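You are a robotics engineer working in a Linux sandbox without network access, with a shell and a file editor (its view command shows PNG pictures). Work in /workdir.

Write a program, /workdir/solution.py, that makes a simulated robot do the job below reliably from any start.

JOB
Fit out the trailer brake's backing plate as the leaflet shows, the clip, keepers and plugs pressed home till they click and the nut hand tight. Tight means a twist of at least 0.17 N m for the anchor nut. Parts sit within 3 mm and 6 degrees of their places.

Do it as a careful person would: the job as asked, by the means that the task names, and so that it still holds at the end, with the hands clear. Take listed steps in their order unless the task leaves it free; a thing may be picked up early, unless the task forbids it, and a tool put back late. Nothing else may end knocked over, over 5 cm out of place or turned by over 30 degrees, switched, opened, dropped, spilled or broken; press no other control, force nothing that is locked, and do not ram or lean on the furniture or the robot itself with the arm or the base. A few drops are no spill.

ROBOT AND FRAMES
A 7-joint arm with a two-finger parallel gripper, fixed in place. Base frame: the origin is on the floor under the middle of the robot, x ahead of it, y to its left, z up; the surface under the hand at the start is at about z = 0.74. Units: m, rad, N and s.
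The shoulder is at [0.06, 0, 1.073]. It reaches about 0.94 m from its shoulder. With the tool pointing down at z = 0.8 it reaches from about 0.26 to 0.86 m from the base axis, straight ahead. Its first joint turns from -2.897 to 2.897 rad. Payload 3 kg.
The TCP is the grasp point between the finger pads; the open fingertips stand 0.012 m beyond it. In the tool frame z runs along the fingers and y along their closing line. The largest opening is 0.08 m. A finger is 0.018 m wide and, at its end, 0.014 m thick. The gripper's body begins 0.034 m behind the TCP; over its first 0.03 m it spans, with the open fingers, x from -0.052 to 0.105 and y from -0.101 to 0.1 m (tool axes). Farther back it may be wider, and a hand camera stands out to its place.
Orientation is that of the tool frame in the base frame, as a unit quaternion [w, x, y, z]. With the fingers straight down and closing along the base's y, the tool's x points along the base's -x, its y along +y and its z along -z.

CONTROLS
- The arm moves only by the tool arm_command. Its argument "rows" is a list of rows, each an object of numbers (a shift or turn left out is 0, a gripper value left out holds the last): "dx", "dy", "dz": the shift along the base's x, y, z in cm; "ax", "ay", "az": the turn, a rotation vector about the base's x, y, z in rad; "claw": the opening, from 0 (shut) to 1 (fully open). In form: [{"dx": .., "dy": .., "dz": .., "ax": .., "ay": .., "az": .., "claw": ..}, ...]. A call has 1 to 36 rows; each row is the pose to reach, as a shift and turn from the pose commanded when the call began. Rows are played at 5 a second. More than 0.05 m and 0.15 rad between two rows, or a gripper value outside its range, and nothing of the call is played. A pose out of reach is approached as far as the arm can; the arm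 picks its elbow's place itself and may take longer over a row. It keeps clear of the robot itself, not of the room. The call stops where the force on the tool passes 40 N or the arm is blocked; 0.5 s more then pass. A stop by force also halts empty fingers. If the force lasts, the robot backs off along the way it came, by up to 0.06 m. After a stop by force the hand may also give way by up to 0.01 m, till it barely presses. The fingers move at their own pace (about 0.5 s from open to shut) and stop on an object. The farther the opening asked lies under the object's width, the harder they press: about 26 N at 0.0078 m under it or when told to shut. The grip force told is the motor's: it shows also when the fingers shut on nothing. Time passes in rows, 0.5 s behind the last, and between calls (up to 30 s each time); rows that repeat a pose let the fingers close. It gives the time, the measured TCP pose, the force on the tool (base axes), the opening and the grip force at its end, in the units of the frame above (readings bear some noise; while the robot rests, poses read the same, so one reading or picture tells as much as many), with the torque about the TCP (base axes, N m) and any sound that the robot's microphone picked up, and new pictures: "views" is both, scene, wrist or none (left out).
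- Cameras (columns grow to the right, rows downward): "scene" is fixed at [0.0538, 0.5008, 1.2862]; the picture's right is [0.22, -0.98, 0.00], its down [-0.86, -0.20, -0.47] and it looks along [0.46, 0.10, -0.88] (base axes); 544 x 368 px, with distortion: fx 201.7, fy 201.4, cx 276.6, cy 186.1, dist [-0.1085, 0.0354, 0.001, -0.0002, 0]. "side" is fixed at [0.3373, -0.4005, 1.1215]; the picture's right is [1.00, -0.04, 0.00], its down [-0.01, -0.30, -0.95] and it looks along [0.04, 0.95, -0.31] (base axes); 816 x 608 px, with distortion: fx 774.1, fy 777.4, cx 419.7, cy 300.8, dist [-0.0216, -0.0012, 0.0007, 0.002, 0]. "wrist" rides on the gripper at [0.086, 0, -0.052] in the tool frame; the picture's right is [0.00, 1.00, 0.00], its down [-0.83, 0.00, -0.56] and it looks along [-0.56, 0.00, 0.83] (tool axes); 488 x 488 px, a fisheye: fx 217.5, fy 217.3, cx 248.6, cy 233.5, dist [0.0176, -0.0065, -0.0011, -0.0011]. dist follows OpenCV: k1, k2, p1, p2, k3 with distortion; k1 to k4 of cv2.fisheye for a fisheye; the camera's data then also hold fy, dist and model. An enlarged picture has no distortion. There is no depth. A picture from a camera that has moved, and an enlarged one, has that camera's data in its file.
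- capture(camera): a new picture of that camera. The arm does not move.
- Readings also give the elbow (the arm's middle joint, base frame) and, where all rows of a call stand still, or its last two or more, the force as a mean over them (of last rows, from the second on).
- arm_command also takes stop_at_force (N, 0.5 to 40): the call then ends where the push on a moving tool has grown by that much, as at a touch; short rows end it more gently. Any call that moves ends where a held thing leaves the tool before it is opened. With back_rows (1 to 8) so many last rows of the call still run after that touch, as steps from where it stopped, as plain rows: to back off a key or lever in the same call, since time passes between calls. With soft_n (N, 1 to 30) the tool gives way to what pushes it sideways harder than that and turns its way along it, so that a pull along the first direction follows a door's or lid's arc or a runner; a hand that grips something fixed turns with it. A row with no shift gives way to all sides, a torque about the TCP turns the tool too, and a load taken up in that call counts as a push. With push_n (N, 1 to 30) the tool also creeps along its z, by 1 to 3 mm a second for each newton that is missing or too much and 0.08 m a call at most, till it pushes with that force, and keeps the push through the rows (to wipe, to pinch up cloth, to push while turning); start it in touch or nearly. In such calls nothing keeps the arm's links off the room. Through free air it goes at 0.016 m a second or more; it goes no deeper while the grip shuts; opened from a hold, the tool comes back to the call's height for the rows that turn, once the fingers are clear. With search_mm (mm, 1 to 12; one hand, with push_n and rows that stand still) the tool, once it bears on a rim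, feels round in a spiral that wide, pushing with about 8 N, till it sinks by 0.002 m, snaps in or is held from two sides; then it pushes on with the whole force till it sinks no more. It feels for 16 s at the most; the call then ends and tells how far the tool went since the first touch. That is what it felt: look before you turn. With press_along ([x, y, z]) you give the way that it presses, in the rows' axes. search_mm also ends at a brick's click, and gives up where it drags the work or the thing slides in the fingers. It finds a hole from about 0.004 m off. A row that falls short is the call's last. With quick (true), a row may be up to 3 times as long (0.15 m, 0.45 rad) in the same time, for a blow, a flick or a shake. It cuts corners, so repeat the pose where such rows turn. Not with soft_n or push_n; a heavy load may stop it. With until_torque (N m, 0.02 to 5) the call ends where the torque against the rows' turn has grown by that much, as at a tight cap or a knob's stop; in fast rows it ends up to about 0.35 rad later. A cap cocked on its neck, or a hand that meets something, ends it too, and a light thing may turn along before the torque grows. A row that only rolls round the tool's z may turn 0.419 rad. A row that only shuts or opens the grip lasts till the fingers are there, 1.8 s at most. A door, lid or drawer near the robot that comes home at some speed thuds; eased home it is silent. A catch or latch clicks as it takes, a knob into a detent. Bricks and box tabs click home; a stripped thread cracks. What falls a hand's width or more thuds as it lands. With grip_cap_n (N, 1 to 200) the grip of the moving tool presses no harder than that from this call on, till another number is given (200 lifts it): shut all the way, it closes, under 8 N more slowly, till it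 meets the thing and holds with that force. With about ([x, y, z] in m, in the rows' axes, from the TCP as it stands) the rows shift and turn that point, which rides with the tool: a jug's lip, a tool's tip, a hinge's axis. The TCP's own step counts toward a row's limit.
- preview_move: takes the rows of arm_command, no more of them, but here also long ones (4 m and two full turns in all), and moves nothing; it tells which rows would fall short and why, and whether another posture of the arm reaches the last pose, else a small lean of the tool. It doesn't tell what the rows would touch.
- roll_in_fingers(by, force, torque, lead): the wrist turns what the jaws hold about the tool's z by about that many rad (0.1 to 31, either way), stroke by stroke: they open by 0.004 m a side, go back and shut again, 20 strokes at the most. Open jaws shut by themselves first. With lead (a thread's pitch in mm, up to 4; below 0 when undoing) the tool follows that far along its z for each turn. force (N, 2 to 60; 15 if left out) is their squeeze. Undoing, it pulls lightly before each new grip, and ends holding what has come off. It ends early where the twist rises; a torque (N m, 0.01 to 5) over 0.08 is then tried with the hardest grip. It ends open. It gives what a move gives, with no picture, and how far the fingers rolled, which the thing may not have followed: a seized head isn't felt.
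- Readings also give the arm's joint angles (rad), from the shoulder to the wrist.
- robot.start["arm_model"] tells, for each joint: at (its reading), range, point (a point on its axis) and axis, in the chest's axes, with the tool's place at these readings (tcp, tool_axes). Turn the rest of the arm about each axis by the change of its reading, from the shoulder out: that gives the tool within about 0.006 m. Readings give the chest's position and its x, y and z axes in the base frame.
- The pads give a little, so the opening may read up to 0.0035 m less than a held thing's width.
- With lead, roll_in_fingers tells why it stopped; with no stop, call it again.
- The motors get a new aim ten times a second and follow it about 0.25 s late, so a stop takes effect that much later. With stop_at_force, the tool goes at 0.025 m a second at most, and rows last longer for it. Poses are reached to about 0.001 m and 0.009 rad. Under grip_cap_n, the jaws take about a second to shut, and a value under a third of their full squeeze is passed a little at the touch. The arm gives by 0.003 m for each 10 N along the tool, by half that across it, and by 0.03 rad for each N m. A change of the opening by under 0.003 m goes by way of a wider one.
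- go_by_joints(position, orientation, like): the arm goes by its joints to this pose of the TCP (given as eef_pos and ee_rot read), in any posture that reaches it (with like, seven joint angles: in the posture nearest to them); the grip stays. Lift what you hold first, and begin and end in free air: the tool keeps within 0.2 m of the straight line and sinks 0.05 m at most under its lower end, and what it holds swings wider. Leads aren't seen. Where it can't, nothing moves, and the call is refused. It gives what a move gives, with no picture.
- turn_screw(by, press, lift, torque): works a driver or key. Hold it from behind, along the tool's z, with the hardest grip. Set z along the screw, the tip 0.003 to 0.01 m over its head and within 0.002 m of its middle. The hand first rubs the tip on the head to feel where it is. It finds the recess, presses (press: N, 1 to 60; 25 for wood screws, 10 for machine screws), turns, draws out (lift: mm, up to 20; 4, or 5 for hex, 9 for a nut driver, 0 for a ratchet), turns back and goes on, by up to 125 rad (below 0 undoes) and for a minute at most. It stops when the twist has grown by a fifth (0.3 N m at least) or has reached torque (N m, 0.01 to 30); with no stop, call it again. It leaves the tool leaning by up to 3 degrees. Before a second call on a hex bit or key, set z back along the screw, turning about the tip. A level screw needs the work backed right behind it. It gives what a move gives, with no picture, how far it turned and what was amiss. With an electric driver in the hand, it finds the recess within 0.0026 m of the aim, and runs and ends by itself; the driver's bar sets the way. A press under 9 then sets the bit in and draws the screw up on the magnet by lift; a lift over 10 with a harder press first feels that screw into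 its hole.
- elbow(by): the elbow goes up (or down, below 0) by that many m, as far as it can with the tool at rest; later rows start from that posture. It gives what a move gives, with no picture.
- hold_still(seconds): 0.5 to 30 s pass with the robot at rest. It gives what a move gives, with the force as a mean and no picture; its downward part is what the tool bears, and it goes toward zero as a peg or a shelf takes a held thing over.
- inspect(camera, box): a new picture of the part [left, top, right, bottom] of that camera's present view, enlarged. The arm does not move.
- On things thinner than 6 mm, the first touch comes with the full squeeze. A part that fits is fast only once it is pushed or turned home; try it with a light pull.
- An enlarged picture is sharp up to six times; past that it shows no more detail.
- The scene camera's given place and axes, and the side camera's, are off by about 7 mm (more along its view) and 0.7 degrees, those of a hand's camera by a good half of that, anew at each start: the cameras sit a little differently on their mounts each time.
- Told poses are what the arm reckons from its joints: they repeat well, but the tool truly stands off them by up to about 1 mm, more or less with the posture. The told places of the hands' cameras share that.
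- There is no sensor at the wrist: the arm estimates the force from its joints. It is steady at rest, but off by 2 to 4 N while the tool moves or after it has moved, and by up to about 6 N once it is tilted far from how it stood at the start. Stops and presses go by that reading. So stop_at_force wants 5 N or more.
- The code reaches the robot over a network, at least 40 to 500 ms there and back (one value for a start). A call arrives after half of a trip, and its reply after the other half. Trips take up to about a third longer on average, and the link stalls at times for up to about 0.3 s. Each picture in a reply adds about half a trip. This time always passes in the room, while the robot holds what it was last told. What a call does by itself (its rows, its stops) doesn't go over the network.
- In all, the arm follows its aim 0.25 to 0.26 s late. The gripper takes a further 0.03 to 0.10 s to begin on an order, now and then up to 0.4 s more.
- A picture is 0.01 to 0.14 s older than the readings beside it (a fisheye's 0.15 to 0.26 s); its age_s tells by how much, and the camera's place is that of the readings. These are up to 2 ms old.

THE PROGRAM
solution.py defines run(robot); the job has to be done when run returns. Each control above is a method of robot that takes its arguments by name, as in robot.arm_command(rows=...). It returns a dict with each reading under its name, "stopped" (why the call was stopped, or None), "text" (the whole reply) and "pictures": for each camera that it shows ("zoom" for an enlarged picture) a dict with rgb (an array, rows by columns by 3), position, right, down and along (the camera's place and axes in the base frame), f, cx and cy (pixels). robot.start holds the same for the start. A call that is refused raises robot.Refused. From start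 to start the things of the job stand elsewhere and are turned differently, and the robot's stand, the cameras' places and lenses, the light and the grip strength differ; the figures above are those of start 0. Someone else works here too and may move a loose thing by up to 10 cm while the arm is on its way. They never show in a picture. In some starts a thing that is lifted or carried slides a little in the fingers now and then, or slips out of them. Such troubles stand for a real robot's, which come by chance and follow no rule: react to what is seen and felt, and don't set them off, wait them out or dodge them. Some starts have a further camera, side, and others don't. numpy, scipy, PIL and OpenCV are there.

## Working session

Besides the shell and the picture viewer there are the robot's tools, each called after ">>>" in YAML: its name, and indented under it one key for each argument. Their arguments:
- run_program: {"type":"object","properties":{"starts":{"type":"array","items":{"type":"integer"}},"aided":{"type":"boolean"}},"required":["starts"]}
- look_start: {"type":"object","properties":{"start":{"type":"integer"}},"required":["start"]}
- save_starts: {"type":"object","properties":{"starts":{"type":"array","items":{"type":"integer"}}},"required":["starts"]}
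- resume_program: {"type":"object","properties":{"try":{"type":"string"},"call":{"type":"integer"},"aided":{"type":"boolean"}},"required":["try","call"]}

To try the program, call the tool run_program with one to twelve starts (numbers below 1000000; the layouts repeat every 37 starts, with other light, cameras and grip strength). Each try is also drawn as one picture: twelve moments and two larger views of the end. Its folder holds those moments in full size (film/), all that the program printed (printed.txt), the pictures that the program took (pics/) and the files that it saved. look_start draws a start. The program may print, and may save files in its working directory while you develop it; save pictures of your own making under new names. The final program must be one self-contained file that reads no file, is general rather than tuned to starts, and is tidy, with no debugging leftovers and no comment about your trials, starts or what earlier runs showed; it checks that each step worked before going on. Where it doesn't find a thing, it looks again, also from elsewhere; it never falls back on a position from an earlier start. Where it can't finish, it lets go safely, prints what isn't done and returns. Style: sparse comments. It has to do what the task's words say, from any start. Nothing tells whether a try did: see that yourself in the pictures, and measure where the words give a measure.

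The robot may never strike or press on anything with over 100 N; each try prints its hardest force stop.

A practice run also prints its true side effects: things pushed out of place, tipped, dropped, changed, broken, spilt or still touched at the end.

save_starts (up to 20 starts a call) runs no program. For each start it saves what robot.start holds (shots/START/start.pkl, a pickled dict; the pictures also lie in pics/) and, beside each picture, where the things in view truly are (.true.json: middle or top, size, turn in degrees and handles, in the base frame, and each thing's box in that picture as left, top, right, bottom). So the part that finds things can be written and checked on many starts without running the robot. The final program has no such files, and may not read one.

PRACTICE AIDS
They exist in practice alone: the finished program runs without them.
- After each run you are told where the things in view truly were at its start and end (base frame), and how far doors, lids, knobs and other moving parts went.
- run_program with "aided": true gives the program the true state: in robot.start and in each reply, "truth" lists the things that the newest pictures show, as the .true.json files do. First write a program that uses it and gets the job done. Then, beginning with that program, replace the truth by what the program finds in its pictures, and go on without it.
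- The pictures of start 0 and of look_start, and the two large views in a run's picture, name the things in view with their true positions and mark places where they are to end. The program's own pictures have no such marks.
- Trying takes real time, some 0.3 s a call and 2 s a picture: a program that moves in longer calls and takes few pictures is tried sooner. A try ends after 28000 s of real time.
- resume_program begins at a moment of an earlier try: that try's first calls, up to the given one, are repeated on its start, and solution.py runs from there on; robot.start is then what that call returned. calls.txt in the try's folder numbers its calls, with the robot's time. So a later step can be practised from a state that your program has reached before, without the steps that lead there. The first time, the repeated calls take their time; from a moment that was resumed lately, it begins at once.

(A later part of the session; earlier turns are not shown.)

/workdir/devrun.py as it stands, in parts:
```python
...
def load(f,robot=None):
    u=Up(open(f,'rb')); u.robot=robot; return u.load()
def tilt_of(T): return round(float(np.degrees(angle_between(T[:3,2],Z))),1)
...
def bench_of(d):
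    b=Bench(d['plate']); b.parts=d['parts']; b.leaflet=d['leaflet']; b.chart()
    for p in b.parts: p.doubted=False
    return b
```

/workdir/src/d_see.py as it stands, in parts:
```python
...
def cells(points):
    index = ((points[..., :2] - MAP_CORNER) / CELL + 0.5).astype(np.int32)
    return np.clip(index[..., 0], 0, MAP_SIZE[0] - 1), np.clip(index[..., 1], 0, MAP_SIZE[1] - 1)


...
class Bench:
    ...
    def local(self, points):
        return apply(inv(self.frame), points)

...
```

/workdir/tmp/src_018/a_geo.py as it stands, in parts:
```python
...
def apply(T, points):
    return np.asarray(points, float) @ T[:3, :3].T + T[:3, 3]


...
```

```bash
cd /workdir && grep -v "stock" runs/018_start25/log.txt | cut -c1-150 | awk '$1>=150' | grep -vE "level|sight|aligned" | sed -n 1,210p
```

```text
 152   270 examine clip [('clip', (0.76)), ('plug', (0.16)), ('seat', (0.38)), ('nut', (0.43))] moved [-0.6 -0.8 1.0] tilt 0.00 gap 1.00
 154   275 pregrasp 0.76 shift [-0.1 0.1 -0.7] astray 0.31 tool tilt 16.00 hold [0.1 -0.0 8.6] open 26.00
 157   280 gripped [-0.3 0.9 0.4 2.0 -0.6 2.5] 17.10 18.00 [0.7 0.9 2.5]
 159   283 in hand 0.63 [-0.2 0.0 1.5 -0.1 -0.1 -0.0] 17.10
 160   286 travel failed stopped in row 9: the held thing left the tool; the commanded pose is now the measured one
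 161   288 lost clip [0.7 -57.5 74.5]
 185   325 examine clip [('clip', (0.36)), ('plug', (0.21)), ('seat', (0.36)), ('nut', (0.36))] moved [1.1 -5.4 8.6] tilt 108.20 gap 9.15
 193   339 on plate [-21.9 -102.4 6.7] 0.00 0.51
 197   363 examine clip [('clip', (0.49))] moved [0.1 0.7 0.8] tilt 0.00 gap 0.74
 197   363 on plate [15.0 24.7 -2.8] 90.00 0.36
 201   371 examine clip [('clip', (0.23))] moved [-0.5 2.3 0.2] tilt 90.00 gap 0.12
 201   371 on plate [-1.2 25.4 -2.7] 90.00 0.35
 205   377 examine clip [('clip', (0.2))] moved [0.1 -0.1 2.9] tilt 62.60 gap 0.83
 205   377 on plate [75.7 -1.5 8.9] 90.00 0.29
 209   384 examine clip [('clip', (0.2))] moved [7.3 5.1 2.3] tilt 53.60 gap 0.05
 213   391 examine clip [('clip', (0.52))] moved [0.2 0.0 -0.1] tilt 0.00 gap 0.61
 213   391 no take False
 240   431 examine clip [('clip', (0.5))] moved [0.2 -0.1 0.2] tilt 0.00 gap 0.84
 240   431 no take False
 240   431 nudge (True, array([-27.69728523,  11.52650592,  -0.00721664]), 0.0)
 245   447 nudge down [0.4 0.6 3.3 2.0 0.6 0.9] stopped in row 9: the force on the tool changed by as much as was asked; the commanded pose now lies o
 250   456 examine clip [('clip', (0.5))] moved [-0.0 0.1 -0.0] tilt 0.00 gap 0.80
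 250   456 no take False
 250   456 nudge (True, array([-27.69728523,  11.52650592,  -0.00721664]), 0.0)
 255   471 nudge down [0.0 0.2 3.4 2.5 1.6 -2.5] stopped in row 8: the force on the tool changed by as much as was asked; the commanded pose now lies 
 260   479 examine clip [('clip', (0.49))] moved [0.2 -0.1 -0.2] tilt 0.00 gap 0.60
 260   479 no take False
 260   479 nudge (True, array([-41.54592784,  17.28975889,  -0.01082496]), 0.0)
 265   494 nudge down [-0.3 -0.2 3.4 1.8 1.6 4.5] stopped in row 7: the force on the tool changed by as much as was asked; the commanded pose now lies
 270   502 examine clip [('clip', (0.49))] moved [0.1 0.1 -0.1] tilt 0.00 gap 0.53
 270   502 no take False
 270   502 nudge (True, array([-27.69728523,  11.52650592,  -0.00721664]), 0.0)
 276   522 nudge down [-0.6 -0.1 3.3 -2.1 -9.9 5.0] stopped in row 7: the force on the tool changed by as much as was asked; the commanded pose now li
 283   532 examine clip [('clip', (0.49))] moved [-0.2 0.4 0.0] tilt 0.00 gap 0.55
 283   532 no take False
 283   532 nudge (True, array([-27.69728523,  11.52650592,  -0.00721664]), 0.0)
 288   550 nudge down [-0.4 -0.1 3.1 -1.4 3.2 1.7] stopped in row 7: the force on the tool changed by as much as was asked; the commanded pose now lie
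 295   560 examine clip [('clip', (0.49))] moved [0.2 -0.1 0.0] tilt 0.00 gap 0.55
 295   560 no take False
 295   560 nudge (True, array([-41.54592784,  17.28975889,  -0.01082496]), 0.0)
 300   574 nudge down [-0.5 -0.7 3.3 8.1 2.5 -0.0] stopped in row 7: the force on the tool changed by as much as was asked; the commanded pose now lie
 305   582 examine clip [('clip', (0.47))] moved [-0.1 -0.1 0.3] tilt 0.00 gap 0.81
 305   582 no take False
 305   582 nudge (True, array([-21.24839647, -21.17795167,   0.00321122]), 0.0)
 310   597 nudge down [0.4 0.9 3.3 0.0 -1.2 1.0] stopped in row 7: the force on the tool changed by as much as was asked; the commanded pose now lies 
 317   608 examine clip [('clip', (0.5))] moved [0.2 0.1 -0.0] tilt 0.00 gap 0.79
 317   608 no take False
 317   608 nudge (True, array([-27.69728523,  11.52650592,  -0.00721664]), 17.2)
 322   625 nudge down [0.7 0.0 2.2 -0.4 1.4 5.4] stopped in row 10: the force on the tool changed by as much as was asked; the commanded pose now lies
 323   628 nudge along [-12.4 30.7 2.2 -0.4 1.4 5.4] None
 328   638 examine clip [('clip', (0.51))] moved [-5.1 15.4 1.0] tilt 0.00 gap 0.96
 330   641 pregrasp 0.48 shift [-0.5 -0.6 0.2] astray 0.78 tool tilt 0.00 hold [-0.0 0.0 7.1] open 26.00
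 333   647 gripped [0.4 0.3 0.6 -3.6 2.5 2.5] 17.40 18.00 [0.3 0.2 2.3]
 335   649 in hand 0.67 [0.1 0.2 1.8 0.1 -14.5 -0.0] 17.40
 337   652 in hand 0.72 [-0.0 -0.2 -0.1 -0.1 -7.4 -0.0] 17.40
 342   660 inserted [-0.3 -0.2 0.5 0.6 0.3 -2.7] stopped in row 12: the force on the tool changed by as much as was asked; the commanded pose now lies
 344   663 ===== 4 brown shoe cpu 149.86
 349   672 examine brown shoe [('brown shoe', (0.83)), ('grey shoe', (0.56))] moved [-1.3 1.1 -2.0] tilt 5.20 gap 2.37
 351   679 pregrasp 0.65 shift [-0.2 -0.3 -1.1] astray 0.87 tool tilt 5.20 hold [0.0 -121.7 35.2] open 15.00
 354   685 gripped [0.2 -0.2 1.6 3.1 0.4 -1.6] 7.80 7.00 [3.2 -0.3 5.5]
 356   688 in hand 0.83 [0.1 0.0 2.5 -3.7 -12.2 -1.4] 7.80
 357   692 travel failed stopped in row 11: the held thing left the tool; the commanded pose is now the measured one
 358   694 lost brown shoe [-254.0 29.5 115.1]
 382   729 examine brown shoe [('brown shoe', (0.8)), ('grey shoe', (0.65))] moved [-0.1 0.5 -0.1] tilt 5.30 gap -1.03
 384   735 pregrasp 0.66 shift [0.7 -0.3 -0.9] astray 0.99 tool tilt 5.30 hold [0.0 -121.7 35.2] open 15.00
 386   740 take failed [-0.4 -0.6 2.8 0.4 5.0 -1.9] stopped in row 11: the force on the tool changed by as much as was asked; the commanded pose now l
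 387   742 no take True
 391   749 examine brown shoe [('brown shoe', (0.8)), ('grey shoe', (0.55))] moved [0.3 -0.0 0.2] tilt 3.10 gap 1.39
 393   758 pregrasp 0.64 shift [-0.6 0.3 0.2] astray 0.73 tool tilt 3.10 hold [-0.0 -121.7 35.2] open 15.00
 396   763 gripped [0.1 0.0 0.8 -2.8 -3.9 -0.4] 7.80 7.00 [0.0 0.5 4.5]
 398   766 in hand 0.80 [0.7 0.1 2.8 -3.6 6.2 2.3] 7.80
 400   772 in hand 0.79 [-0.1 0.5 1.7 -13.6 8.7 0.1] 7.80
 405   783 inserted [0.1 0.2 0.9 -4.1 -1.4 4.5] None [1.7 0.3 1.7]
 408   787 check 0.45 0.80 [0.6 0.2 -0.5 5.1 2.5 -0.4]
 408   787 ===== 5 grey shoe cpu 173.75
 413   797 examine grey shoe [('grey shoe', (0.88))] moved [-0.5 -0.2 0.4] tilt 1.90 gap -0.26
 415   801 pregrasp 0.75 shift [0.9 -0.6 -0.2] astray 1.08 tool tilt 1.90 hold [0.0 121.7 35.2] open 15.00
 418   807 gripped [-0.7 -0.8 1.1 -1.5 -0.3 1.5] 7.80 7.00 [1.3 0.5 6.6]
 420   809 in hand 0.79 [0.2 -0.3 2.2 -1.7 -3.4 -1.3] 7.70
 422   814 in hand 0.76 [-0.5 -0.4 3.4 2.8 -15.0 2.0] 7.70
 424   816 in hand 0.77 [-0.1 0.0 0.9 2.3 2.8 1.8] 7.70
 429   827 inserted [0.1 -0.1 -0.2 3.4 -3.1 4.5] stopped in row 24: the force on the tool changed by as much as was asked; the commanded pose now lies
 432   831 check 0.46 0.71 [0.4 -1.6 -0.3 0.0 -3.5 6.0]
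 432   831 ===== 6 plug cpu 178.58
 437   840 examine plug [('plug', (0.63)), ('seat', (0.05)), ('nut', (0.14))] moved [-1.0 -0.7 0.0] tilt 90.00 gap 0.01
 440   848 pregrasp 0.68 shift [0.3 -0.5 -0.3] astray 0.62 tool tilt 0.00 hold [-2.5 0.0 4.0] open 29.90
 443   854 gripped [-0.0 0.1 0.6 7.9 -0.8 1.3] 20.90 21.90 [0.3 1.0 2.0]
 445   856 in hand 0.81 [0.0 -0.1 0.2 -0.0 5.7 0.0] 20.90
 445   856 set down [313.8 10.2 3.4] tool 1.00 part 90.70
 447   864   down [0.0 0.1 -0.1 -2.5 0.9 3.5] None
 453   874 examine plug [('plug', (0.45)), ('seat', (0.25)), ('nut', (0.18))] moved [1.1 -3.8 6.9] tilt 0.00 gap -0.31
 478   907 examine plug [('plug', (0.7)), ('seat', (0.21)), ('nut', (0.23))] moved [0.5 0.7 0.4] tilt 90.00 gap 0.37
 483   916 examine plug [('plug', (0.77)), ('seat', (0.31)), ('nut', (0.16))] moved [0.4 0.7 -6.8] tilt 0.00 gap -6.00
 483   916 no take False
 507   947 examine plug [('plug', (0.7)), ('seat', (0.21)), ('nut', (0.17))] moved [0.3 -0.1 -0.2] tilt 90.00 gap 0.12
 510   957 pregrasp 0.66 shift [-0.4 1.6 -0.6] astray 1.68 tool tilt 50.00 hold [1.6 -0.0 9.4] open 29.90
 513   962 gripped [0.1 -0.2 1.2 0.2 -0.8 0.7] 20.90 21.90 [2.3 1.6 3.6]
 515   965 in hand 0.82 [-0.7 -0.2 2.8 -0.1 -6.0 0.0] 20.90
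 515   965 set down [318.4 10.1 8.4] tool 37.00 part 2.70
 518   978   down [0.4 -0.3 0.2 -3.0 -1.6 -1.6] None
 524   990 examine plug [('plug', (0.78)), ('seat', (0.24)), ('nut', (0.17))] moved [1.9 -3.1 0.2] tilt 0.00 gap 0.19
 527   994 pregrasp 0.79 shift [0.0 0.6 -0.4] astray 0.28 tool tilt 0.00 hold [0.0 0.0 11.5] open 29.90
 530  1000 gripped [0.0 -0.2 0.1 1.8 1.4 5.4] 20.90 21.90 [1.0 1.4 0.5]
 532  1002 in hand 0.79 [-0.1 -0.0 -0.3 -0.1 -5.6 0.0] 20.90
 534  1008 in hand 0.81 [-0.0 0.0 -0.0 -0.1 -2.1 -0.0] 20.90
 539  1015 inserted [0.1 0.1 6.1 3.9 -3.2 1.2] stopped in row 8: the force on the tool changed by as much as was asked; the commanded pose now lies on
 540  1017 inserted [0.2 0.2 4.3 -3.3 2.1 1.2] stopped in row 7: the force on the tool changed by as much as was asked; the commanded pose now lies on
 541  1020 pressed 24 [0.2 0.1 1.7 0.3 -0.6 1.2] None [-0.7 0.2 19.4] True
 544  1024 ===== 7 plug cpu 199.68
 550  1035 examine plug [('plug', (0.76)), ('seat', (0.2)), ('nut', (0.21))] moved [0.0 0.3 -0.2] tilt 1.20 gap -6.69
 550  1035 no take False
 550  1035 nudge (np.False_, array([-13.84864261,   5.76325296,  -0.00360832]), 0.0)
 555  1050 nudge down [-0.6 0.4 0.1 0.6 0.3 -9.0] None
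 556  1052 nudge along [-1.7 4.1 -0.3 -6.1 -2.5 -9.0] stopped in row 4: the force on the tool changed by as much as was asked; the commanded pose now 
 561  1060 examine plug [('plug', (0.45)), ('seat', (0.32)), ('nut', (0.2))] moved [1.3 -3.6 6.7] tilt 0.00 gap -0.36
 585  1093 examine plug [('plug', (0.75)), ('seat', (0.24)), ('nut', (0.21))] moved [0.1 -0.4 0.3] tilt 0.90 gap -6.18
 585  1093 no take False
 610  1126 examine plug [('plug', (0.77)), ('seat', (0.31)), ('nut', (0.25))] moved [-0.2 0.1 -0.2] tilt 0.00 gap -6.81
 610  1126 no take False
 610  1126 nudge (np.False_, array([-10.62419824, -10.58897584,   0.00160561]), 0.0)
 616  1146 nudge down [0.2 0.1 0.2 -3.2 -0.5 -0.8] None
 617  1148 nudge along [-10.1 -0.1 -0.0 -1.8 -1.9 -0.8] stopped in row 6: the force on the tool changed by as much as was asked; the commanded pose no
 623  1159 examine plug [('plug', (0.43)), ('seat', (0.2)), ('nut', (0.14))] moved [6.4 -3.4 7.0] tilt 0.00 gap -0.22
 649  1193 examine plug [('plug', (0.73)), ('seat', (0.29)), ('nut', (0.24))] moved [-1.3 -1.7 -6.6] tilt 0.20 gap -6.16
 649  1193 no take False
 673  1224 examine plug [('plug', (0.77)), ('seat', (0.27)), ('nut', (0.24))] moved [0.1 0.3 0.0] tilt 0.20 gap -6.97
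 673  1224 no take False
 673  1224 nudge (np.False_, array([ -0.02490606, -14.99997869,   0.0043673 ]), 0.0)
 678  1237 nudge down [0.0 0.2 0.2 -1.2 -8.5 -1.1] None
 679  1238 nudge along [-4.1 -3.8 1.5 5.9 -9.9 0.8] stopped in row 5: the force on the tool changed by as much as was asked; the commanded pose now li
 684  1247 examine plug [('plug', (0.78)), ('seat', (0.3)), ('nut', (0.2))] moved [1.3 -0.1 0.4] tilt 0.00 gap -6.58
 684  1247 no take False
 684  1247 nudge (np.False_, array([-13.86770489,  -5.7172337 ,  -0.00026573]), 0.0)
 689  1266 nudge down [-0.4 0.2 0.2 2.5 5.9 0.6] None
 690  1268 nudge along [-4.5 2.0 1.7 2.1 -6.3 0.6] stopped in row 5: the force on the tool changed by as much as was asked; the commanded pose now lie
 695  1276 examine plug [('plug', (0.77)), ('seat', (0.26)), ('nut', (0.24))] moved [1.0 0.1 0.1] tilt 0.00 gap -6.50
 695  1276 no take False
 695  1276 nudge (np.False_, array([  5.71723332, -13.8677042 ,   0.0048372 ]), 0.0)
 700  1293 nudge down [-0.4 0.1 0.0 -6.4 -1.4 4.6] None
 701  1295 nudge along [-1.7 -4.7 2.1 -1.4 -5.3 6.2] stopped in row 5: the force on the tool changed by as much as was asked; the commanded pose now l
 706  1304 examine plug [('plug', (0.55)), ('seat', (0.29)), ('nut', (0.17))] moved [0.1 -0.9 3.2] tilt 0.00 gap 1.07
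 708  1306 pregrasp 0.38 shift [-0.0 1.0 -0.1] astray 0.95 tool tilt 0.00 hold [0.0 -0.0 11.5] open 29.90
 711  1312 gripped [-0.1 -0.0 0.7 0.2 -1.3 -1.5] 21.60 21.90 [-0.1 0.4 2.7]
 713  1314 in hand 0.60 [0.1 -0.6 3.6 0.1 -6.2 -0.0] 21.60
 715  1320 in hand 0.57 [0.0 -0.1 -0.0 0.0 -1.7 -0.0] 21.60
 719  1326 inserted [-0.3 0.4 4.5 -1.4 1.3 0.2] stopped in row 9: the force on the tool changed by as much as was asked; the commanded pose now lies o
 720  1329 pressed 24 [-0.1 0.4 -0.5 2.1 -0.5 2.9] None [-3.9 2.4 13.9] True
 723  1334 ===== 8 adjuster cpu 271.56
 727  1342 examine adjuster [('adjuster', (0.68))] moved [-2.3 1.4 0.5] tilt 89.90 gap 0.55
 729  1345 pregrasp 0.69 shift [0.0 0.1 0.0] astray 0.11 tool tilt 0.10 hold [-0.0 0.0 20.2] open 13.80
 732  1351 gripped [0.4 0.6 0.9 -4.6 -5.2 5.8] 5.60 5.80 [1.4 0.3 4.2]
 734  1353 in hand 0.95 [0.5 -0.1 2.4 -3.2 -0.0 -0.0] 5.60
 736  1358 in hand 0.86 [0.3 -0.0 0.0 2.7 -0.0 -1.0] 5.60
 741  1367 inserted [-0.5 -0.2 -0.8 0.8 3.1 5.8] None [-2.6 -0.4 1.5]
 744  1370 check 0.33 0.88 [0.0 -0.1 0.1 -0.0 -0.0 10.0]
 744  1370 ===== 9 seat cpu 273.86
 748  1378 examine seat [('seat', (0.79)), ('nut', (0.32))] moved [0.1 -0.2 0.4] tilt 0.00 gap 0.36
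 750  1381 pregrasp 0.80 shift [-0.2 -0.1 0.1] astray 0.22 tool tilt 0.00 hold [0.0 -0.0 10.6] open 29.90
 753  1387 gripped [0.1 0.1 1.2 -2.0 -5.6 0.3] 21.00 21.90 [1.0 0.0 4.9]
 755  1389 in hand 0.86 [0.1 -0.1 1.0 -0.0 -13.0 -0.0] 21.00
 757  1393 in hand 0.91 [-0.1 -0.1 -0.2 -0.0 25.8 -0.0] 21.00
 762  1403 inserted [0.2 0.3 1.3 -0.7 2.8 -3.1] stopped in row 21: the force on the tool changed by as much as was asked; the commanded pose now lies 
 765  1406 check 0.42 0.92 [-0.1 0.4 0.5 1.0 1.6 0.0]
 765  1406 ===== 10 seat cpu 276.80
 769  1415 examine seat [('seat', (0.8)), ('nut', (0.34))] moved [-0.3 0.0 0.4] tilt 0.00 gap 0.36
 771  1418 pregrasp 0.75 shift [0.1 0.1 0.0] astray 0.13 tool tilt 0.00 hold [-0.0 -0.0 10.6] open 29.90
 774  1424 gripped [0.0 -0.0 0.1 2.9 3.4 1.2] 21.10 21.90 [0.8 2.0 1.6]
 776  1426 in hand 0.91 [0.1 -0.0 0.3 -0.1 -4.7 -0.0] 21.10
 778  1431 in hand 0.90 [-0.1 -0.2 -0.4 0.1 15.8 -0.0] 21.10
 783  1440 inserted [0.0 0.6 2.0 1.3 -8.3 3.7] stopped in row 18: the force on the tool changed by as much as was asked; the commanded pose now lies o
 786  1444 check 0.29 0.89 [-0.4 0.2 0.1 -1.1 -1.2 -0.0]
 786  1444 ===== 11 red spring cpu 280.22
 790  1451 examine red spring [('red spring', (0.8))] moved [0.2 -0.5 0.3] tilt 0.00 gap 0.45
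 792  1454 pregrasp 0.02 shift [0.0 0.2 0.1] astray 0.19 tool tilt 0.00 hold [0.0 -0.0 2.0] open 24.90
 792  1454 no take True
 797  1464 examine red spring [('red spring', (0.73))] moved [-0.1 0.4 -0.8] tilt 90.00 gap 0.74
 799  1470 pregrasp 0.70 shift [-0.3 -0.2 -0.4] astray 0.47 tool tilt 10.00 hold [0.0 0.0 7.5] open 24.90
 802  1476 gripped [-0.3 -0.0 -0.2 3.9 -0.5 -2.6] 16.20 16.90 [1.5 0.0 2.2]
 804  1478 in hand 0.79 [0.1 -0.0 0.1 -0.0 -1.0 -0.2] 16.20
 804  1478 set down [369.2 35.7 4.3] tool 10.00 part 89.90
 806  1485   down [0.2 -0.3 -0.1 -4.0 -0.9 0.8] None
 812  1494 examine red spring [('red spring', (0.72))] moved [0.2 -0.3 0.3] tilt 90.00 gap 0.29
 814  1502 pregrasp 0.71 shift [-0.7 0.7 -0.2] astray 0.34 tool tilt 35.00 hold [-0.0 -0.0 9.0] open 24.90
 817  1508 gripped [0.4 -0.0 0.8 -4.6 -6.7 3.9] 16.20 16.90 [2.0 3.3 4.0]
 819  1510 in hand 0.75 [0.3 -0.0 0.4 0.0 -19.5 0.0] 16.20
 819  1510 set down [366.1 43.1 5.6] tool 50.00 part 173.90
 821  1519   down [-0.2 -0.4 2.6 1.2 -0.4 -1.2] stopped in row 11: the force on the tool changed by as much as was asked; the commanded pose now lies 
 827  1531 examine red spring [('red spring', (0.81))] moved [1.0 1.9 0.4] tilt 0.00 gap 0.38
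 829  1533 pregrasp 0.77 shift [-0.6 0.4 -0.6] astray 0.22 tool tilt 0.00 hold [-0.0 0.0 2.0] open 24.90
 833  1540 gripped [0.6 0.0 1.5 1.0 2.1 -0.1] 16.80 16.90 [1.4 0.9 1.5]
 835  1543 in hand 0.84 [0.1 -0.1 1.3 0.2 0.1 -0.0] 16.80
 838  1551 in hand 0.94 [-0.0 0.1 -0.0 0.1 -4.1 -0.0] 16.80
 843  1560 inserted [0.2 -0.3 0.4 4.4 2.2 -0.9] None [2.4 1.1 3.8]
 846  1564 check 0.60 0.95 [0.5 -0.1 -0.0 -0.9 0.0 -0.0]
 846  1564 ===== 12 red spring cpu 291.14
 850  1572 examine red spring [('red spring', (0.05))] moved [-6.2 2.8 -2.8] tilt 90.00 gap -0.01
 875  1602 examine red spring [('red spring', (0.8))] moved [0.1 -0.6 0.7] tilt 0.00 gap 0.55
 878  1607 pregrasp 0.78 shift [-0.1 0.4 -0.7] astray 0.27 tool tilt 0.00 hold [0.0 -0.0 2.0] open 24.90
 882  1614 gripped [-0.1 0.1 1.7 -1.1 -2.8 -1.4] 16.50 16.90 [1.0 0.7 0.6]
 884  1617 in hand 0.84 [0.1 -0.0 1.8 0.1 -3.2 0.0] 16.50
 886  1621 in hand 0.85 [-0.0 -0.1 -0.2 -0.1 -9.5 -0.0] 16.50
 891  1630 inserted [-0.1 -0.3 0.6 2.0 -0.9 -2.0] None [-0.3 2.0 4.4]
 894  1633 check 0.53 0.93 [-0.5 -0.6 0.1 0.2 -0.8 -0.0]
 894  1633 ===== 13 keeper cpu 296.24
 898  1644 examine keeper [('keeper', (0.65))] moved [0.2 0.2 0.4] tilt 0.00 gap 0.36
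 900  1647 pregrasp 0.78 shift [0.1 0.0 -1.0] astray 0.51 tool tilt 8.00 hold [0.1 0.0 8.6] open 29.90
 904  1654 gripped [-0.2 -0.1 1.9 8.4 -0.3 1.9] 21.10 21.90 [0.8 1.9 2.0]
 906  1656 in hand 0.69 [-0.1 -0.2 1.8 -0.1 13.3 -0.0] 21.10
 908  1663 in hand 0.71 [0.0 0.1 0.1 0.0 1.3 0.0] 21.10
 913  1670 inserted [-0.0 0.1 0.9 -0.2 -0.4 -1.8] stopped in row 9: the force on the tool changed by as much as was asked; the commanded pose now lies
```

```bash
cd /workdir && cat show.py; ls runs/018_start25/keep | grep -E "^0(45|48|55|56|70)"; python3 - <<'EOF'
import devrun,numpy as np
from devrun import *
for n in ('0437','0453','0483','0550','0561','0585','0695','0706'):
    d=load(f'runs/018_start25/keep/{n}_examine.pkl'); b=bench_of(d)
    print(n,d['a'][0],(b.local(d['a'][1][:3,3])/MM).round(1),(b.local(d['a'][3][:3,3])/MM).round(1),tilt_of(d['a'][3]),b.gap(KINDS['plug'],d['a'][3])/MM)
EOF
```

```text
import sys,glob
from devrun import *
from dev import overlay,Image
run=glob.glob(f'/workdir/runs/{sys.argv[1]}')[0]
fs=[f for pat in sys.argv[2:] for f in sorted(glob.glob(f'{run}/keep/{pat}.pkl'))]
ims=[]
for f in fs:
    d=load(f); a=d['a']
    for v in d['views'][:2]:
        if d['tag']=='sight': items=[(PLATE,a[0])]+([(KINDS['lever'].shape,a[0]@d['lever'])] if d['lever'] is not None else [])
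        elif d['tag']=='examine': items=[(KINDS[a[2]].shape,a[3])]
        elif d['tag'] in('survey','plate'): items=[]
        else: items=[(KINDS[a[0]].shape,a[2])]
        im=overlay(v,items,1,7); cv2.putText(im,f.split('/')[-1][:-4],(4,14),0,0.5,(255,255,0)); ims.append(np.pad(im,((0,488-im.shape[0]),(0,488-im.shape[1]),(0,0))))
n=min(len(ims),4 if len(ims)>9 else 3); ims+=[ims[0]*0]*(-len(ims)%n)
im=np.vstack([np.hstack(ims[k:k+n]) for k in range(0,len(ims),n)])
if n==4: im=cv2.resize(im,None,fx=0.75,fy=0.75,interpolation=cv2.INTER_AREA)
Image.fromarray(im).save('/workdir/tmp/s.png')
0453_examine.pkl
0483_examine.pkl
0550_examine.pkl
0561_examine.pkl
0706_examine.pkl
0708_pregrasp.pkl
0437 plug [ 225.1 -204.5   -9.8] [ 225.  -205.7   -9.7] 90.0 0.013078151828604945
0453 plug [168.1 -54.9  -1.4] [171.5 -56.9   5.5] 0.0 -0.3119245878467902
0483 plug [168.4 -56.1   5.8] [168.2 -55.4  -1. ] 0.0 -6.004188026601742
0550 plug [168.2 -55.4  -1. ] [168.  -55.2  -1.2] 1.2 -6.692354488178398
0561 plug [166.9 -54.7  -1.2] [170.4 -56.3   5.4] 0.0 -0.3624482940298712
0585 plug [167.1 -54.7  -1.6] [167.5 -54.9  -1.2] 0.9 -6.178976254835766
0695 plug [166.8 -57.   -0.8] [167.5 -56.2  -0.7] 0.0 -6.501586014802219
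0706 plug [168.1 -57.7  -0.7] [168.8 -58.3   2.5] 0.0 1.065979390584837
```

```bash
cd /workdir && python3 - <<'EOF'
import devrun,numpy as np
from devrun import *
d=load(f'runs/018_start25/keep/0550_examine.pkl'); b=bench_of(d)
i,j=cells(np.array([0.168,-0.055]))
np.set_printoptions(linewidth=200)
print((b.floor[i-12:i+13,j-12:j+13]/MM).round().astype(int))
print((b.fixed[i-12:i+13,j-12:j+13]/MM).round().astype(int))
T=d['a'][3]; k=KINDS['plug']; p=b.local(apply(T,k.sparse)); g=p[:,2]-b.floor[cells(p)]; print((p[np.argsort(g)[:5]]/MM).round(1))
EOF
python3 show.py 018_start25 0483_examine 0550_examine 0706_examine
```

```text
[[-12 -12 -12 -12 -12 -12 -12 -12 -12 -12 -12 -12 -12 -12 -12 -12 -12 -12 -12 -12 -12 -12 -12 -12 -12]
 [-12 -12 -12 -12 -12 -12 -12 -12 -12 -12 -12 -12 -12 -12 -12 -12 -12 -12 -12 -12 -12 -12 -12 -12 -12]
 [-12 -12 -12 -12 -12 -12 -12 -12 -12 -12 -12 -12 -12 -12 -12 -12 -12 -12 -12 -12 -12 -12 -12 -12 -12]
 [-12 -12 -12 -12 -12 -12 -12 -12 -12 -12 -12 -12 -12 -12 -12 -12 -12 -12 -12 -12 -12 -12 -12 -12 -12]
 [-12 -12 -12 -12 -12 -12 -12 -12 -12 -12 -12 -12 -12 -12 -12 -12 -12 -12 -12 -12 -12 -12 -12 -12 -12]
 [-12 -12 -12 -12 -12 -12 -12 -12 -12 -12 -12 -12 -12 -12 -12 -12 -12 -12 -12 -12 -12 -12 -12 -12 -12]
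 [-12 -12 -12 -12 -12 -12 -12 -12 -12 -12 -12 -12 -12  -4  -4  -4 -12 -12 -12 -12 -12 -12 -12 -12 -12]
 [-12 -12 -12 -12 -12 -12 -12 -12 -12 -12 -12 -12 -12 -12 -12 -12 -12 -12 -12 -12 -12 -12 -12 -12 -12]
 [-12 -12 -12 -12 -12 -12 -12 -12 -12  -4 -12 -12 -12 -12 -12 -12 -12 -12 -12  -4 -12 -12 -12 -12 -12]
 [-12 -12 -12 -12 -12 -12 -12 -12  -4 -12 -12 -12 -12 -12 -12 -12 -12 -12 -12 -12  -4 -12 -12 -12 -12]
 [-12 -12 -12 -12 -12 -12 -12 -12 -12 -12 -12 -12 -12 -12 -12 -12 -12 -12 -12 -12 -12 -12 -12 -12 -12]
 [-12 -12 -12 -12 -12 -12 -12 -12 -12 -12 -12 -12 -12 -12 -12 -12 -12 -12 -12 -12 -12 -12 -12 -12 -12]
 [-12 -12 -12 -12 -12 -12 -12 -12 -12 -12 -12 -12 -12 -12 -12 -12 -12 -12 -12 -12 -12 -12 -12 -12 -12]
 [-12 -12 -12 -12 -12 -12  -4 -12 -12 -12 -12 -12 -12 -12 -12 -12 -12 -12 -12 -12 -12 -12  -4 -12 -12]
 [-12 -12 -12 -12 -12 -12  -4 -12 -12 -12 -12 -12 -12 -12 -12 -12 -12 -12 -12 -12 -12 -12  -4 -12 -12]
 [-12 -12 -12 -12 -12 -12  -4 -12 -12 -12 -12 -12 -12 -12 -12 -12 -12 -12 -12 -12 -12 -12  -4 -12 -12]
 [-12 -12 -12 -12 -12 -12 -12 -12 -12 -12 -12 -12 -12 -12 -12 -12 -12 -12 -12 -12 -12 -12 -12 -12 -12]
 [-12 -12 -12 -12 -12 -12 -12 -12 -12 -12 -12 -12 -12 -12 -12 -12 -12 -12 -12 -12 -12 -12 -12 -12 -12]
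 [-12 -12 -12 -12 -12 -12 -12 -12 -12 -12 -12 -12 -12 -12 -12 -12 -12 -12 -12 -12 -12 -12 -12 -12 -12]
 [-12 -12 -12 -12 -12 -12 -12 -12  -4 -12 -12 -12 -12 -12 -12 -12 -12 -12 -12 -12  -4 -12 -12 -12 -12]
 [-12 -12 -12 -12 -12 -12 -12 -12 -12  -4 -12 -12 -12 -12 -12 -12 -12 -12 -12  -4 -12 -12 -12 -12 -12]
 [-12 -12 -12 -12 -12 -12 -12 -12 -12 -12 -12 -12 -12 -12 -12 -12 -12 -12 -12 -12 -12 -12 -12 -12 -12]
 [-12 -12 -12 -12 -12 -12 -12 -12 -12 -12 -12 -12 -12  -4  -4  -4 -12 -12 -12 -12 -12 -12 -12 -12 -12]
 [-12 -12 -12 -12 -12 -12 -12 -12 -12 -12 -12 -12 -12 -12 -12 -12 -12 -12 -12 -12 -12 -12 -12 -12 -12]
 [-12 -12 -12 -12 -12 -12 -12 -12 -12 -12 -12 -12 -12 -12 -12 -12 -12 -12 -12 -12 -12 -12 -12 -12 -12]]
[[-12 -12 -12 -12 -12 -12 -12 -12 -12 -12 -12 -12 -12 -12 -12 -12 -12 -12 -12 -12 -12 -12 -12 -12 -12]
 [-12 -12 -12 -12 -12 -12 -12 -12 -12 -12 -12 -12 -12 -12 -12 -12 -12 -12 -12 -12 -12 -12 -12 -12 -12]
 [-12 -12 -12 -12 -12 -12 -12 -12 -12 -12 -12 -12 -12 -12 -12 -12 -12 -12 -12 -12 -12 -12 -12 -12 -12]
 [-12 -12 -12 -12 -12 -12 -12 -12 -12 -12 -12  -4  -4  -4  -4  -4 -12 -12 -12 -12 -12 -12 -12 -12 -12]
 [-12 -12 -12 -12 -12 -12 -12 -12 -12  -4  -4  -4  -4  -4  -4  -4  -4  -4 -12 -12 -12 -12 -12 -12 -12]
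 [-12 -12 -12 -12 -12 -12 -12  -4  -4  -4  -4  -4  -4  -4  -4  -4  -4  -4  -4  -4 -12 -12 -12 -12 -12]
 [-12 -12 -12 -12 -12 -12  -4  -4  -4  -4  -4  -4  -4  -4  -4  -4  -4  -4  -4  -4  -4 -12 -12 -12 -12]
 [-12 -12 -12 -12 -12  -4  -4  -4  -4  -4  -4  -4  -4  -4  -4  -4  -4  -4  -4  -4  -4  -4 -12 -12 -12]
 [-12 -12 -12 -12 -12  -4  -4  -4  -4  -4  -4 -12 -12 -12 -12 -12  -4  -4  -4  -4  -4  -4 -12 -12 -12]
 [-12 -12 -12 -12  -4  -4  -4  -4  -4  -4 -12 -12 -12 -12 -12 -12 -12  -4  -4  -4  -4  -4  -4 -12 -12]
 [-12 -12 -12 -12  -4  -4  -4  -4  -4 -12 -12 -12 -12 -12 -12 -12 -12 -12  -4  -4  -4  -4  -4 -12 -12]
 [-12 -12 -12  -4  -4  -4  -4  -4 -12 -12 -12 -12 -12 -12 -12 -12 -12 -12 -12  -4  -4  -4  -4  -4 -12]
 [-12 -12 -12  -4  -4  -4  -4  -4 -12 -12 -12 -12 -12 -12 -12 -12 -12 -12 -12  -4  -4  -4  -4  -4 -12]
 [-12 -12 -12  -4  -4  -4  -4  -4 -12 -12 -12 -12 -12 -12 -12 -12 -12 -12 -12  -4  -4  -4  -4  -4 -12]
 [-12 -12 -12  -4  -4  -4  -4  -4 -12 -12 -12 -12 -12 -12 -12 -12 -12 -12 -12  -4  -4  -4  -4  -4 -12]
 [-12 -12 -12  -4  -4  -4  -4  -4 -12 -12 -12 -12 -12 -12 -12 -12 -12 -12 -12  -4  -4  -4  -4  -4 -12]
 [-12 -12 -12 -12  -4  -4  -4  -4  -4 -12 -12 -12 -12 -12 -12 -12 -12 -12  -4  -4  -4  -4  -4 -12 -12]
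 [-12 -12 -12 -12  -4  -4  -4  -4  -4  -4 -12 -12 -12 -12 -12 -12 -12  -4  -4  -4  -4  -4  -4 -12 -12]
 [-12 -12 -12 -12 -12  -4  -4  -4  -4  -4  -4 -12 -12 -12 -12 -12  -4  -4  -4  -4  -4  -4 -12 -12 -12]
 [-12 -12 -12 -12 -12  -4  -4  -4  -4  -4  -4  -4  -4  -4  -4  -4  -4  -4  -4  -4  -4  -4 -12 -12 -12]
 [-12 -12 -12 -12 -12 -12  -4  -4  -4  -4  -4  -4  -4  -4  -4  -4  -4  -4  -4  -4  -4 -12 -12 -12 -12]
 [-12 -12 -12 -12 -12 -12 -12  -4  -4  -4  -4  -4  -4  -4  -4  -4  -4  -4  -4  -4 -12 -12 -12 -12 -12]
 [-12 -12 -12 -12 -12 -12 -12 -12 -12  -4  -4  -4  -4  -4  -4  -4  -4  -4 -12 -12 -12 -12 -12 -12 -12]
 [-12 -12 -12 -12 -12 -12 -12 -12 -12 -12 -12  -4  -4  -4  -4  -4 -12 -12 -12 -12 -12 -12 -12 -12 -12]
 [-12 -12 -12 -12 -12 -12 -12 -12 -12 -12 -12 -12 -12 -12 -12 -12 -12 -12 -12 -12 -12 -12 -12 -12 -12]]
[[164.8 -59.4 -10.4]
 [162.5 -53.2  -9.9]
 [169.4 -60.5  -9.2]
 [162.3 -54.3  -9. ]
 [168.9 -60.7  -8.3]]
```

View /workdir/tmp/s.png

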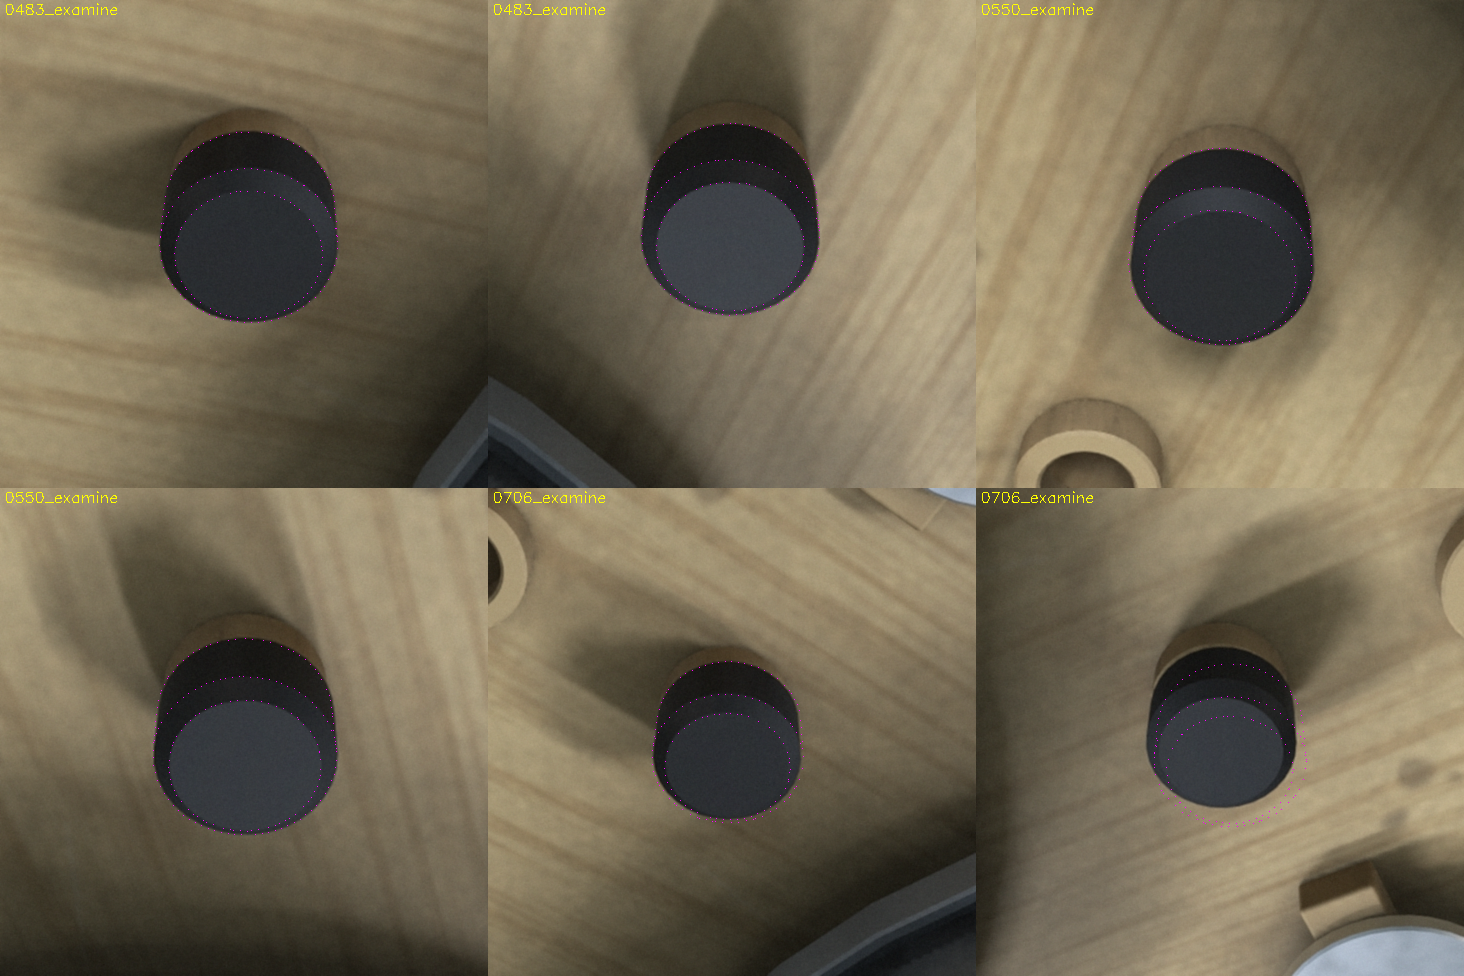

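```bash
cd /workdir && grep -v "stock" runs/018_start25/log.txt | cut -c1-150 | awk '$1>=913' | grep -vE "level|sight|aligned|in hand|pregrasp|gripped" | sed -n 1,70p; echo; grep -B4 -A3 "take failed" runs/018_start29/log.txt | cut -c1-170
```

```text
 913  1670 inserted [-0.0 0.1 0.9 -0.2 -0.4 -1.8] stopped in row 9: the force on the tool changed by as much as was asked; the commanded pose now lies
 915  1674 ===== 14 keeper cpu 298.62
 920  1684 examine keeper [('keeper', (0.76))] moved [0.2 -0.4 0.8] tilt 0.00 gap 0.32
 934  1706 inserted [-0.2 0.2 0.4 -6.4 -0.7 -2.4] stopped in row 10: the force on the tool changed by as much as was asked; the commanded pose now lie
 936  1709 ===== 15 washer cpu 300.60
 940  1716 examine washer [('washer', (0.82))] moved [-0.4 -0.3 0.5] tilt 0.00 gap 0.56
 955  1743 inserted [0.1 0.3 -0.4 2.8 -1.2 -4.1] None [-0.6 2.1 4.3]
 958  1746 check 0.35 0.78 [0.1 0.1 -0.4 1.3 -0.8 -0.0]
 958  1746 ===== 16 nut cpu 302.94
 963  1756 examine nut [('nut', (-0.04))] moved [3.8 -3.2 -0.4] tilt 90.00 gap -0.02
 988  1788 examine nut [('nut', (0.67))] moved [-1.1 -0.7 0.2] tilt 33.60 gap 0.91
 992  1796 examine nut [('nut', (0.63))] moved [0.0 -0.3 -0.1] tilt 34.30 gap 0.81
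1000  1812 set down [327.8 -11.9 5.9] tool 31.00 part 0.70
1002  1822   down [-0.2 0.1 0.0 2.4 -0.5 -3.5] None
1008  1832 examine nut [('nut', (0.72))] moved [2.0 -0.9 0.6] tilt 0.00 gap 0.59
1015  1846 lost nut [329.6 -10.9 37.1]
1040  1878 examine nut [('nut', (-0.02))] moved [3.3 -10.2 -0.4] tilt 90.00 gap 0.00
1047  1887 on plate [-10.6 24.1 1.1] 90.00 0.33
1051  1917 examine nut [('nut', (0.13))] moved [-2.6 5.4 8.0] tilt 90.00 gap -0.80
1051  1917 on plate [13.5 24.1 1.1] 90.00 0.30
1055  1924 examine nut [('nut', (0.21))] moved [-2.2 6.2 0.3] tilt 80.60 gap 0.12
1055  1924 on plate [69.6 29.6 12.7] 90.00 0.23
1059  1931 examine nut [('nut', (0.18))] moved [-0.6 -3.5 0.6] tilt 67.00 gap -11.79
1059  1931 on plate [-48.2 56.6 13.0] 79.10 0.22
1064  1940 examine nut [('nut', (0.11))] moved [7.9 3.7 -0.3] tilt 90.00 gap -0.01
1089  1968 examine nut [('nut', (-0.02))] moved [11.2 1.3 -0.4] tilt 90.00 gap -0.04
1096  1978 on plate [-11.0 24.8 1.2] 90.00 0.31
1100  2006 examine nut [('nut', (0.25))] moved [-0.4 -1.2 0.8] tilt 62.50 gap 1.12
1100  2006 on plate [33.5 -40.1 12.7] 90.00 0.30
1104  2016 examine nut [('nut', (0.25))] moved [8.6 0.2 0.0] tilt 61.40 gap -0.36
1104  2016 on plate [-45.8 60.2 13.1] 74.80 0.29
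1108  2024 examine nut [('nut', (0.16))] moved [7.1 -2.0 -0.4] tilt 81.60 gap 0.80
1108  2024 on plate [40.9 2.6 12.7] 90.00 0.24
1112  2031 examine nut [('nut', (0.12))] moved [-2.0 -5.8 0.4] tilt 83.40 gap 1.05
1137  2059 examine nut [('nut', (0.71))] moved [-0.1 0.0 0.8] tilt 0.00 gap 0.81
1152  2085 inserted [-0.1 -0.2 9.5 -5.6 0.6 -0.7] stopped in row 10: the force on the tool changed by as much as was asked; the commanded pose now lie
1153  2143 rolled 15 [0.0 -0.3 6.9 7.3 16.2 685.6] None
1154  2201 rolled 15 [0.2 0.1 4.0 13.6 27.0 1379.1] None
1155  2245 rolled 25 [-0.1 -0.1 3.5 5.6 39.1 382.9] the twist at the wrist rose to the torque asked for
1158  2248 check 0.23 0.62 [0.7 -0.4 0.5 0.0 -0.3 384.3]
1158  2248 done

 134   210 ===== 4 brown shoe cpu 25.37
 138   218 examine brown shoe [('brown shoe', (0.86)), ('grey shoe', (0.6))] moved [-0.3 -1.0 1.6] tilt 10.80 gap 0.56
 140   223 pregrasp 0.77 shift [-0.2 -0.5 -0.0] astray 0.46 tool tilt 1.40 hold [0.0 -121.7 40.2] open 19.16
 143   228 gripped [0.9 -0.4 0.2 1.8 2.8 0.4] 9.60 7.00 [-1.2 -0.4 6.0]
 144   230 take failed [0.9 -0.4 0.2 1.8 2.8 0.4] None
 145   232 no take True
 149   237 examine brown shoe [('brown shoe', (0.87)), ('grey shoe', (0.6))] moved [-1.0 1.3 -1.0] tilt 10.50 gap -0.19
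 151   246 pregrasp 0.75 shift [0.1 -0.2 0.0] astray 0.23 tool tilt 1.90 hold [-0.0 121.7 40.2] open 19.16
 154   251 gripped [0.3 -0.1 -0.2 -4.4 -1.0 -6.6] 9.70 7.00 [-0.3 -0.3 3.2]
 155   252 take failed [0.3 -0.1 -0.2 -4.4 -1.0 -6.6] None
 156   254 no take True
 161   261 examine brown shoe [('brown shoe', (0.86)), ('grey shoe', (0.59))] moved [-1.5 2.0 -0.6] tilt 10.10 gap -0.12
 163   268 pregrasp 0.76 shift [0.1 -0.5 0.5] astray 0.63 tool tilt 2.00 hold [0.0 -121.7 40.2] open 19.16
```

```bash
cd /workdir && grep "stock" runs/018_start25/log.txt | awk '$1>=958' | cut -c1-250; ls runs/018_start25/keep | awk '$1>="0958"' | grep -E "survey|examine" | tr '\n' ' '; python3 - <<'EOF'
import devrun,numpy as np
from devrun import *
for n in ('0963','0988','1008','1040','1089','1137'):
    d=load(f'runs/018_start25/keep/{n}_examine.pkl'); b=bench_of(d)
    print(n,d['a'][0],(b.local(d['a'][1][:3,3])/MM).round(1),(b.local(d['a'][3][:3,3])/MM).round(1),tilt_of(d['a'][3]))
EOF
sed -n '/===== 4/,/===== 5/p' runs/018_start29/log.txt | tail -n +12 | cut -c1-150
```

```text
 988  1788 stock 17 nut [155.2 -187.7] 34 q0.67
1064  1940 stock 16 
1112  2031 stock 16 
1133  2050 stock 17 nut [331.7 -7.5] 0 q0.73
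0963_examine.pkl 0984_survey.pkl 0988_examine.pkl 0992_examine.pkl 1008_examine.pkl 1036_survey.pkl 1040_examine.pkl 1051_examine.pkl 1055_examine.pkl 1059_examine.pkl 1064_examine.pkl 1084_survey.pkl 1089_examine.pkl 1100_examine.pkl 1104_examine.pkl 1108_examine.pkl 1112_examine.pkl 1133_survey.pkl 1137_examine.pkl 0963 nut [-280.5  378.9   -7.5] [-275.5  379.3   -7.9] 90.0
0988 nut [ 155.5 -186.3   -9. ] [ 155.2 -187.7   -8.9] 33.6
1008 nut [327.8 -12.1  -5.7] [329.9 -11.3  -5.1] 0.0
1040 nut [-294.6  366.8   -7.5] [-285.   361.9   -7.9] 90.0
1089 nut [-280.6  383.4   -7.5] [-273.6  392.2   -7.9] 90.0
1137 nut [331.7  -7.5  -5.7] [331.7  -7.5  -4.9] 0.0
 161   261 examine brown shoe [('brown shoe', (0.86)), ('grey shoe', (0.59))] moved [-1.5 2.0 -0.6] tilt 10.10 gap -0.12
 163   268 pregrasp 0.76 shift [0.1 -0.5 0.5] astray 0.63 tool tilt 2.00 hold [0.0 -121.7 40.2] open 19.16
 166   273 gripped [0.1 -1.0 -0.1 -0.3 0.2 -6.0] 9.40 7.00 [0.1 -0.5 4.1]
 169   279 drawn 15.81 [-0.2 0.8 7.9 -11.6 -13.7 4.9] stopped in row 5: the force on the tool changed by as much as was asked; the commanded pose now 
 175   288 examine brown shoe [('brown shoe', (0.75)), ('grey shoe', (0.6))] moved [-4.3 6.8 0.3] tilt 4.70 gap 0.65
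 177   294 pregrasp 0.53 shift [-2.2 -0.4 -0.5] astray 1.97 tool tilt 4.70 hold [-0.0 -121.7 35.2] open 15.00
 180   299 gripped [-0.4 0.5 0.4 2.8 0.4 0.4] 8.50 7.00 [-1.2 -0.6 3.6]
 182   302 in hand 0.83 [-0.4 0.5 5.8 -1.7 -20.7 10.4] 7.80
 184   306 in hand 0.80 [-0.1 0.0 0.0 -1.2 -4.4 0.3] 7.80
 185   306 sight [-0.5 0.1 -0.6 0.1 0.5 0.2]
 188   310 aligned [-0.3 -0.5 -0.2 0.5 0.5 6.5] early 0
 189   315 inserted [0.1 0.2 0.3 -3.4 -0.8 -2.2] None [-0.8 0.8 -1.7]
 192   318 check 0.48 0.79 [-0.4 0.5 -0.4 4.3 1.8 -1.9]
 192   318 ===== 5 grey shoe cpu 42.75
```

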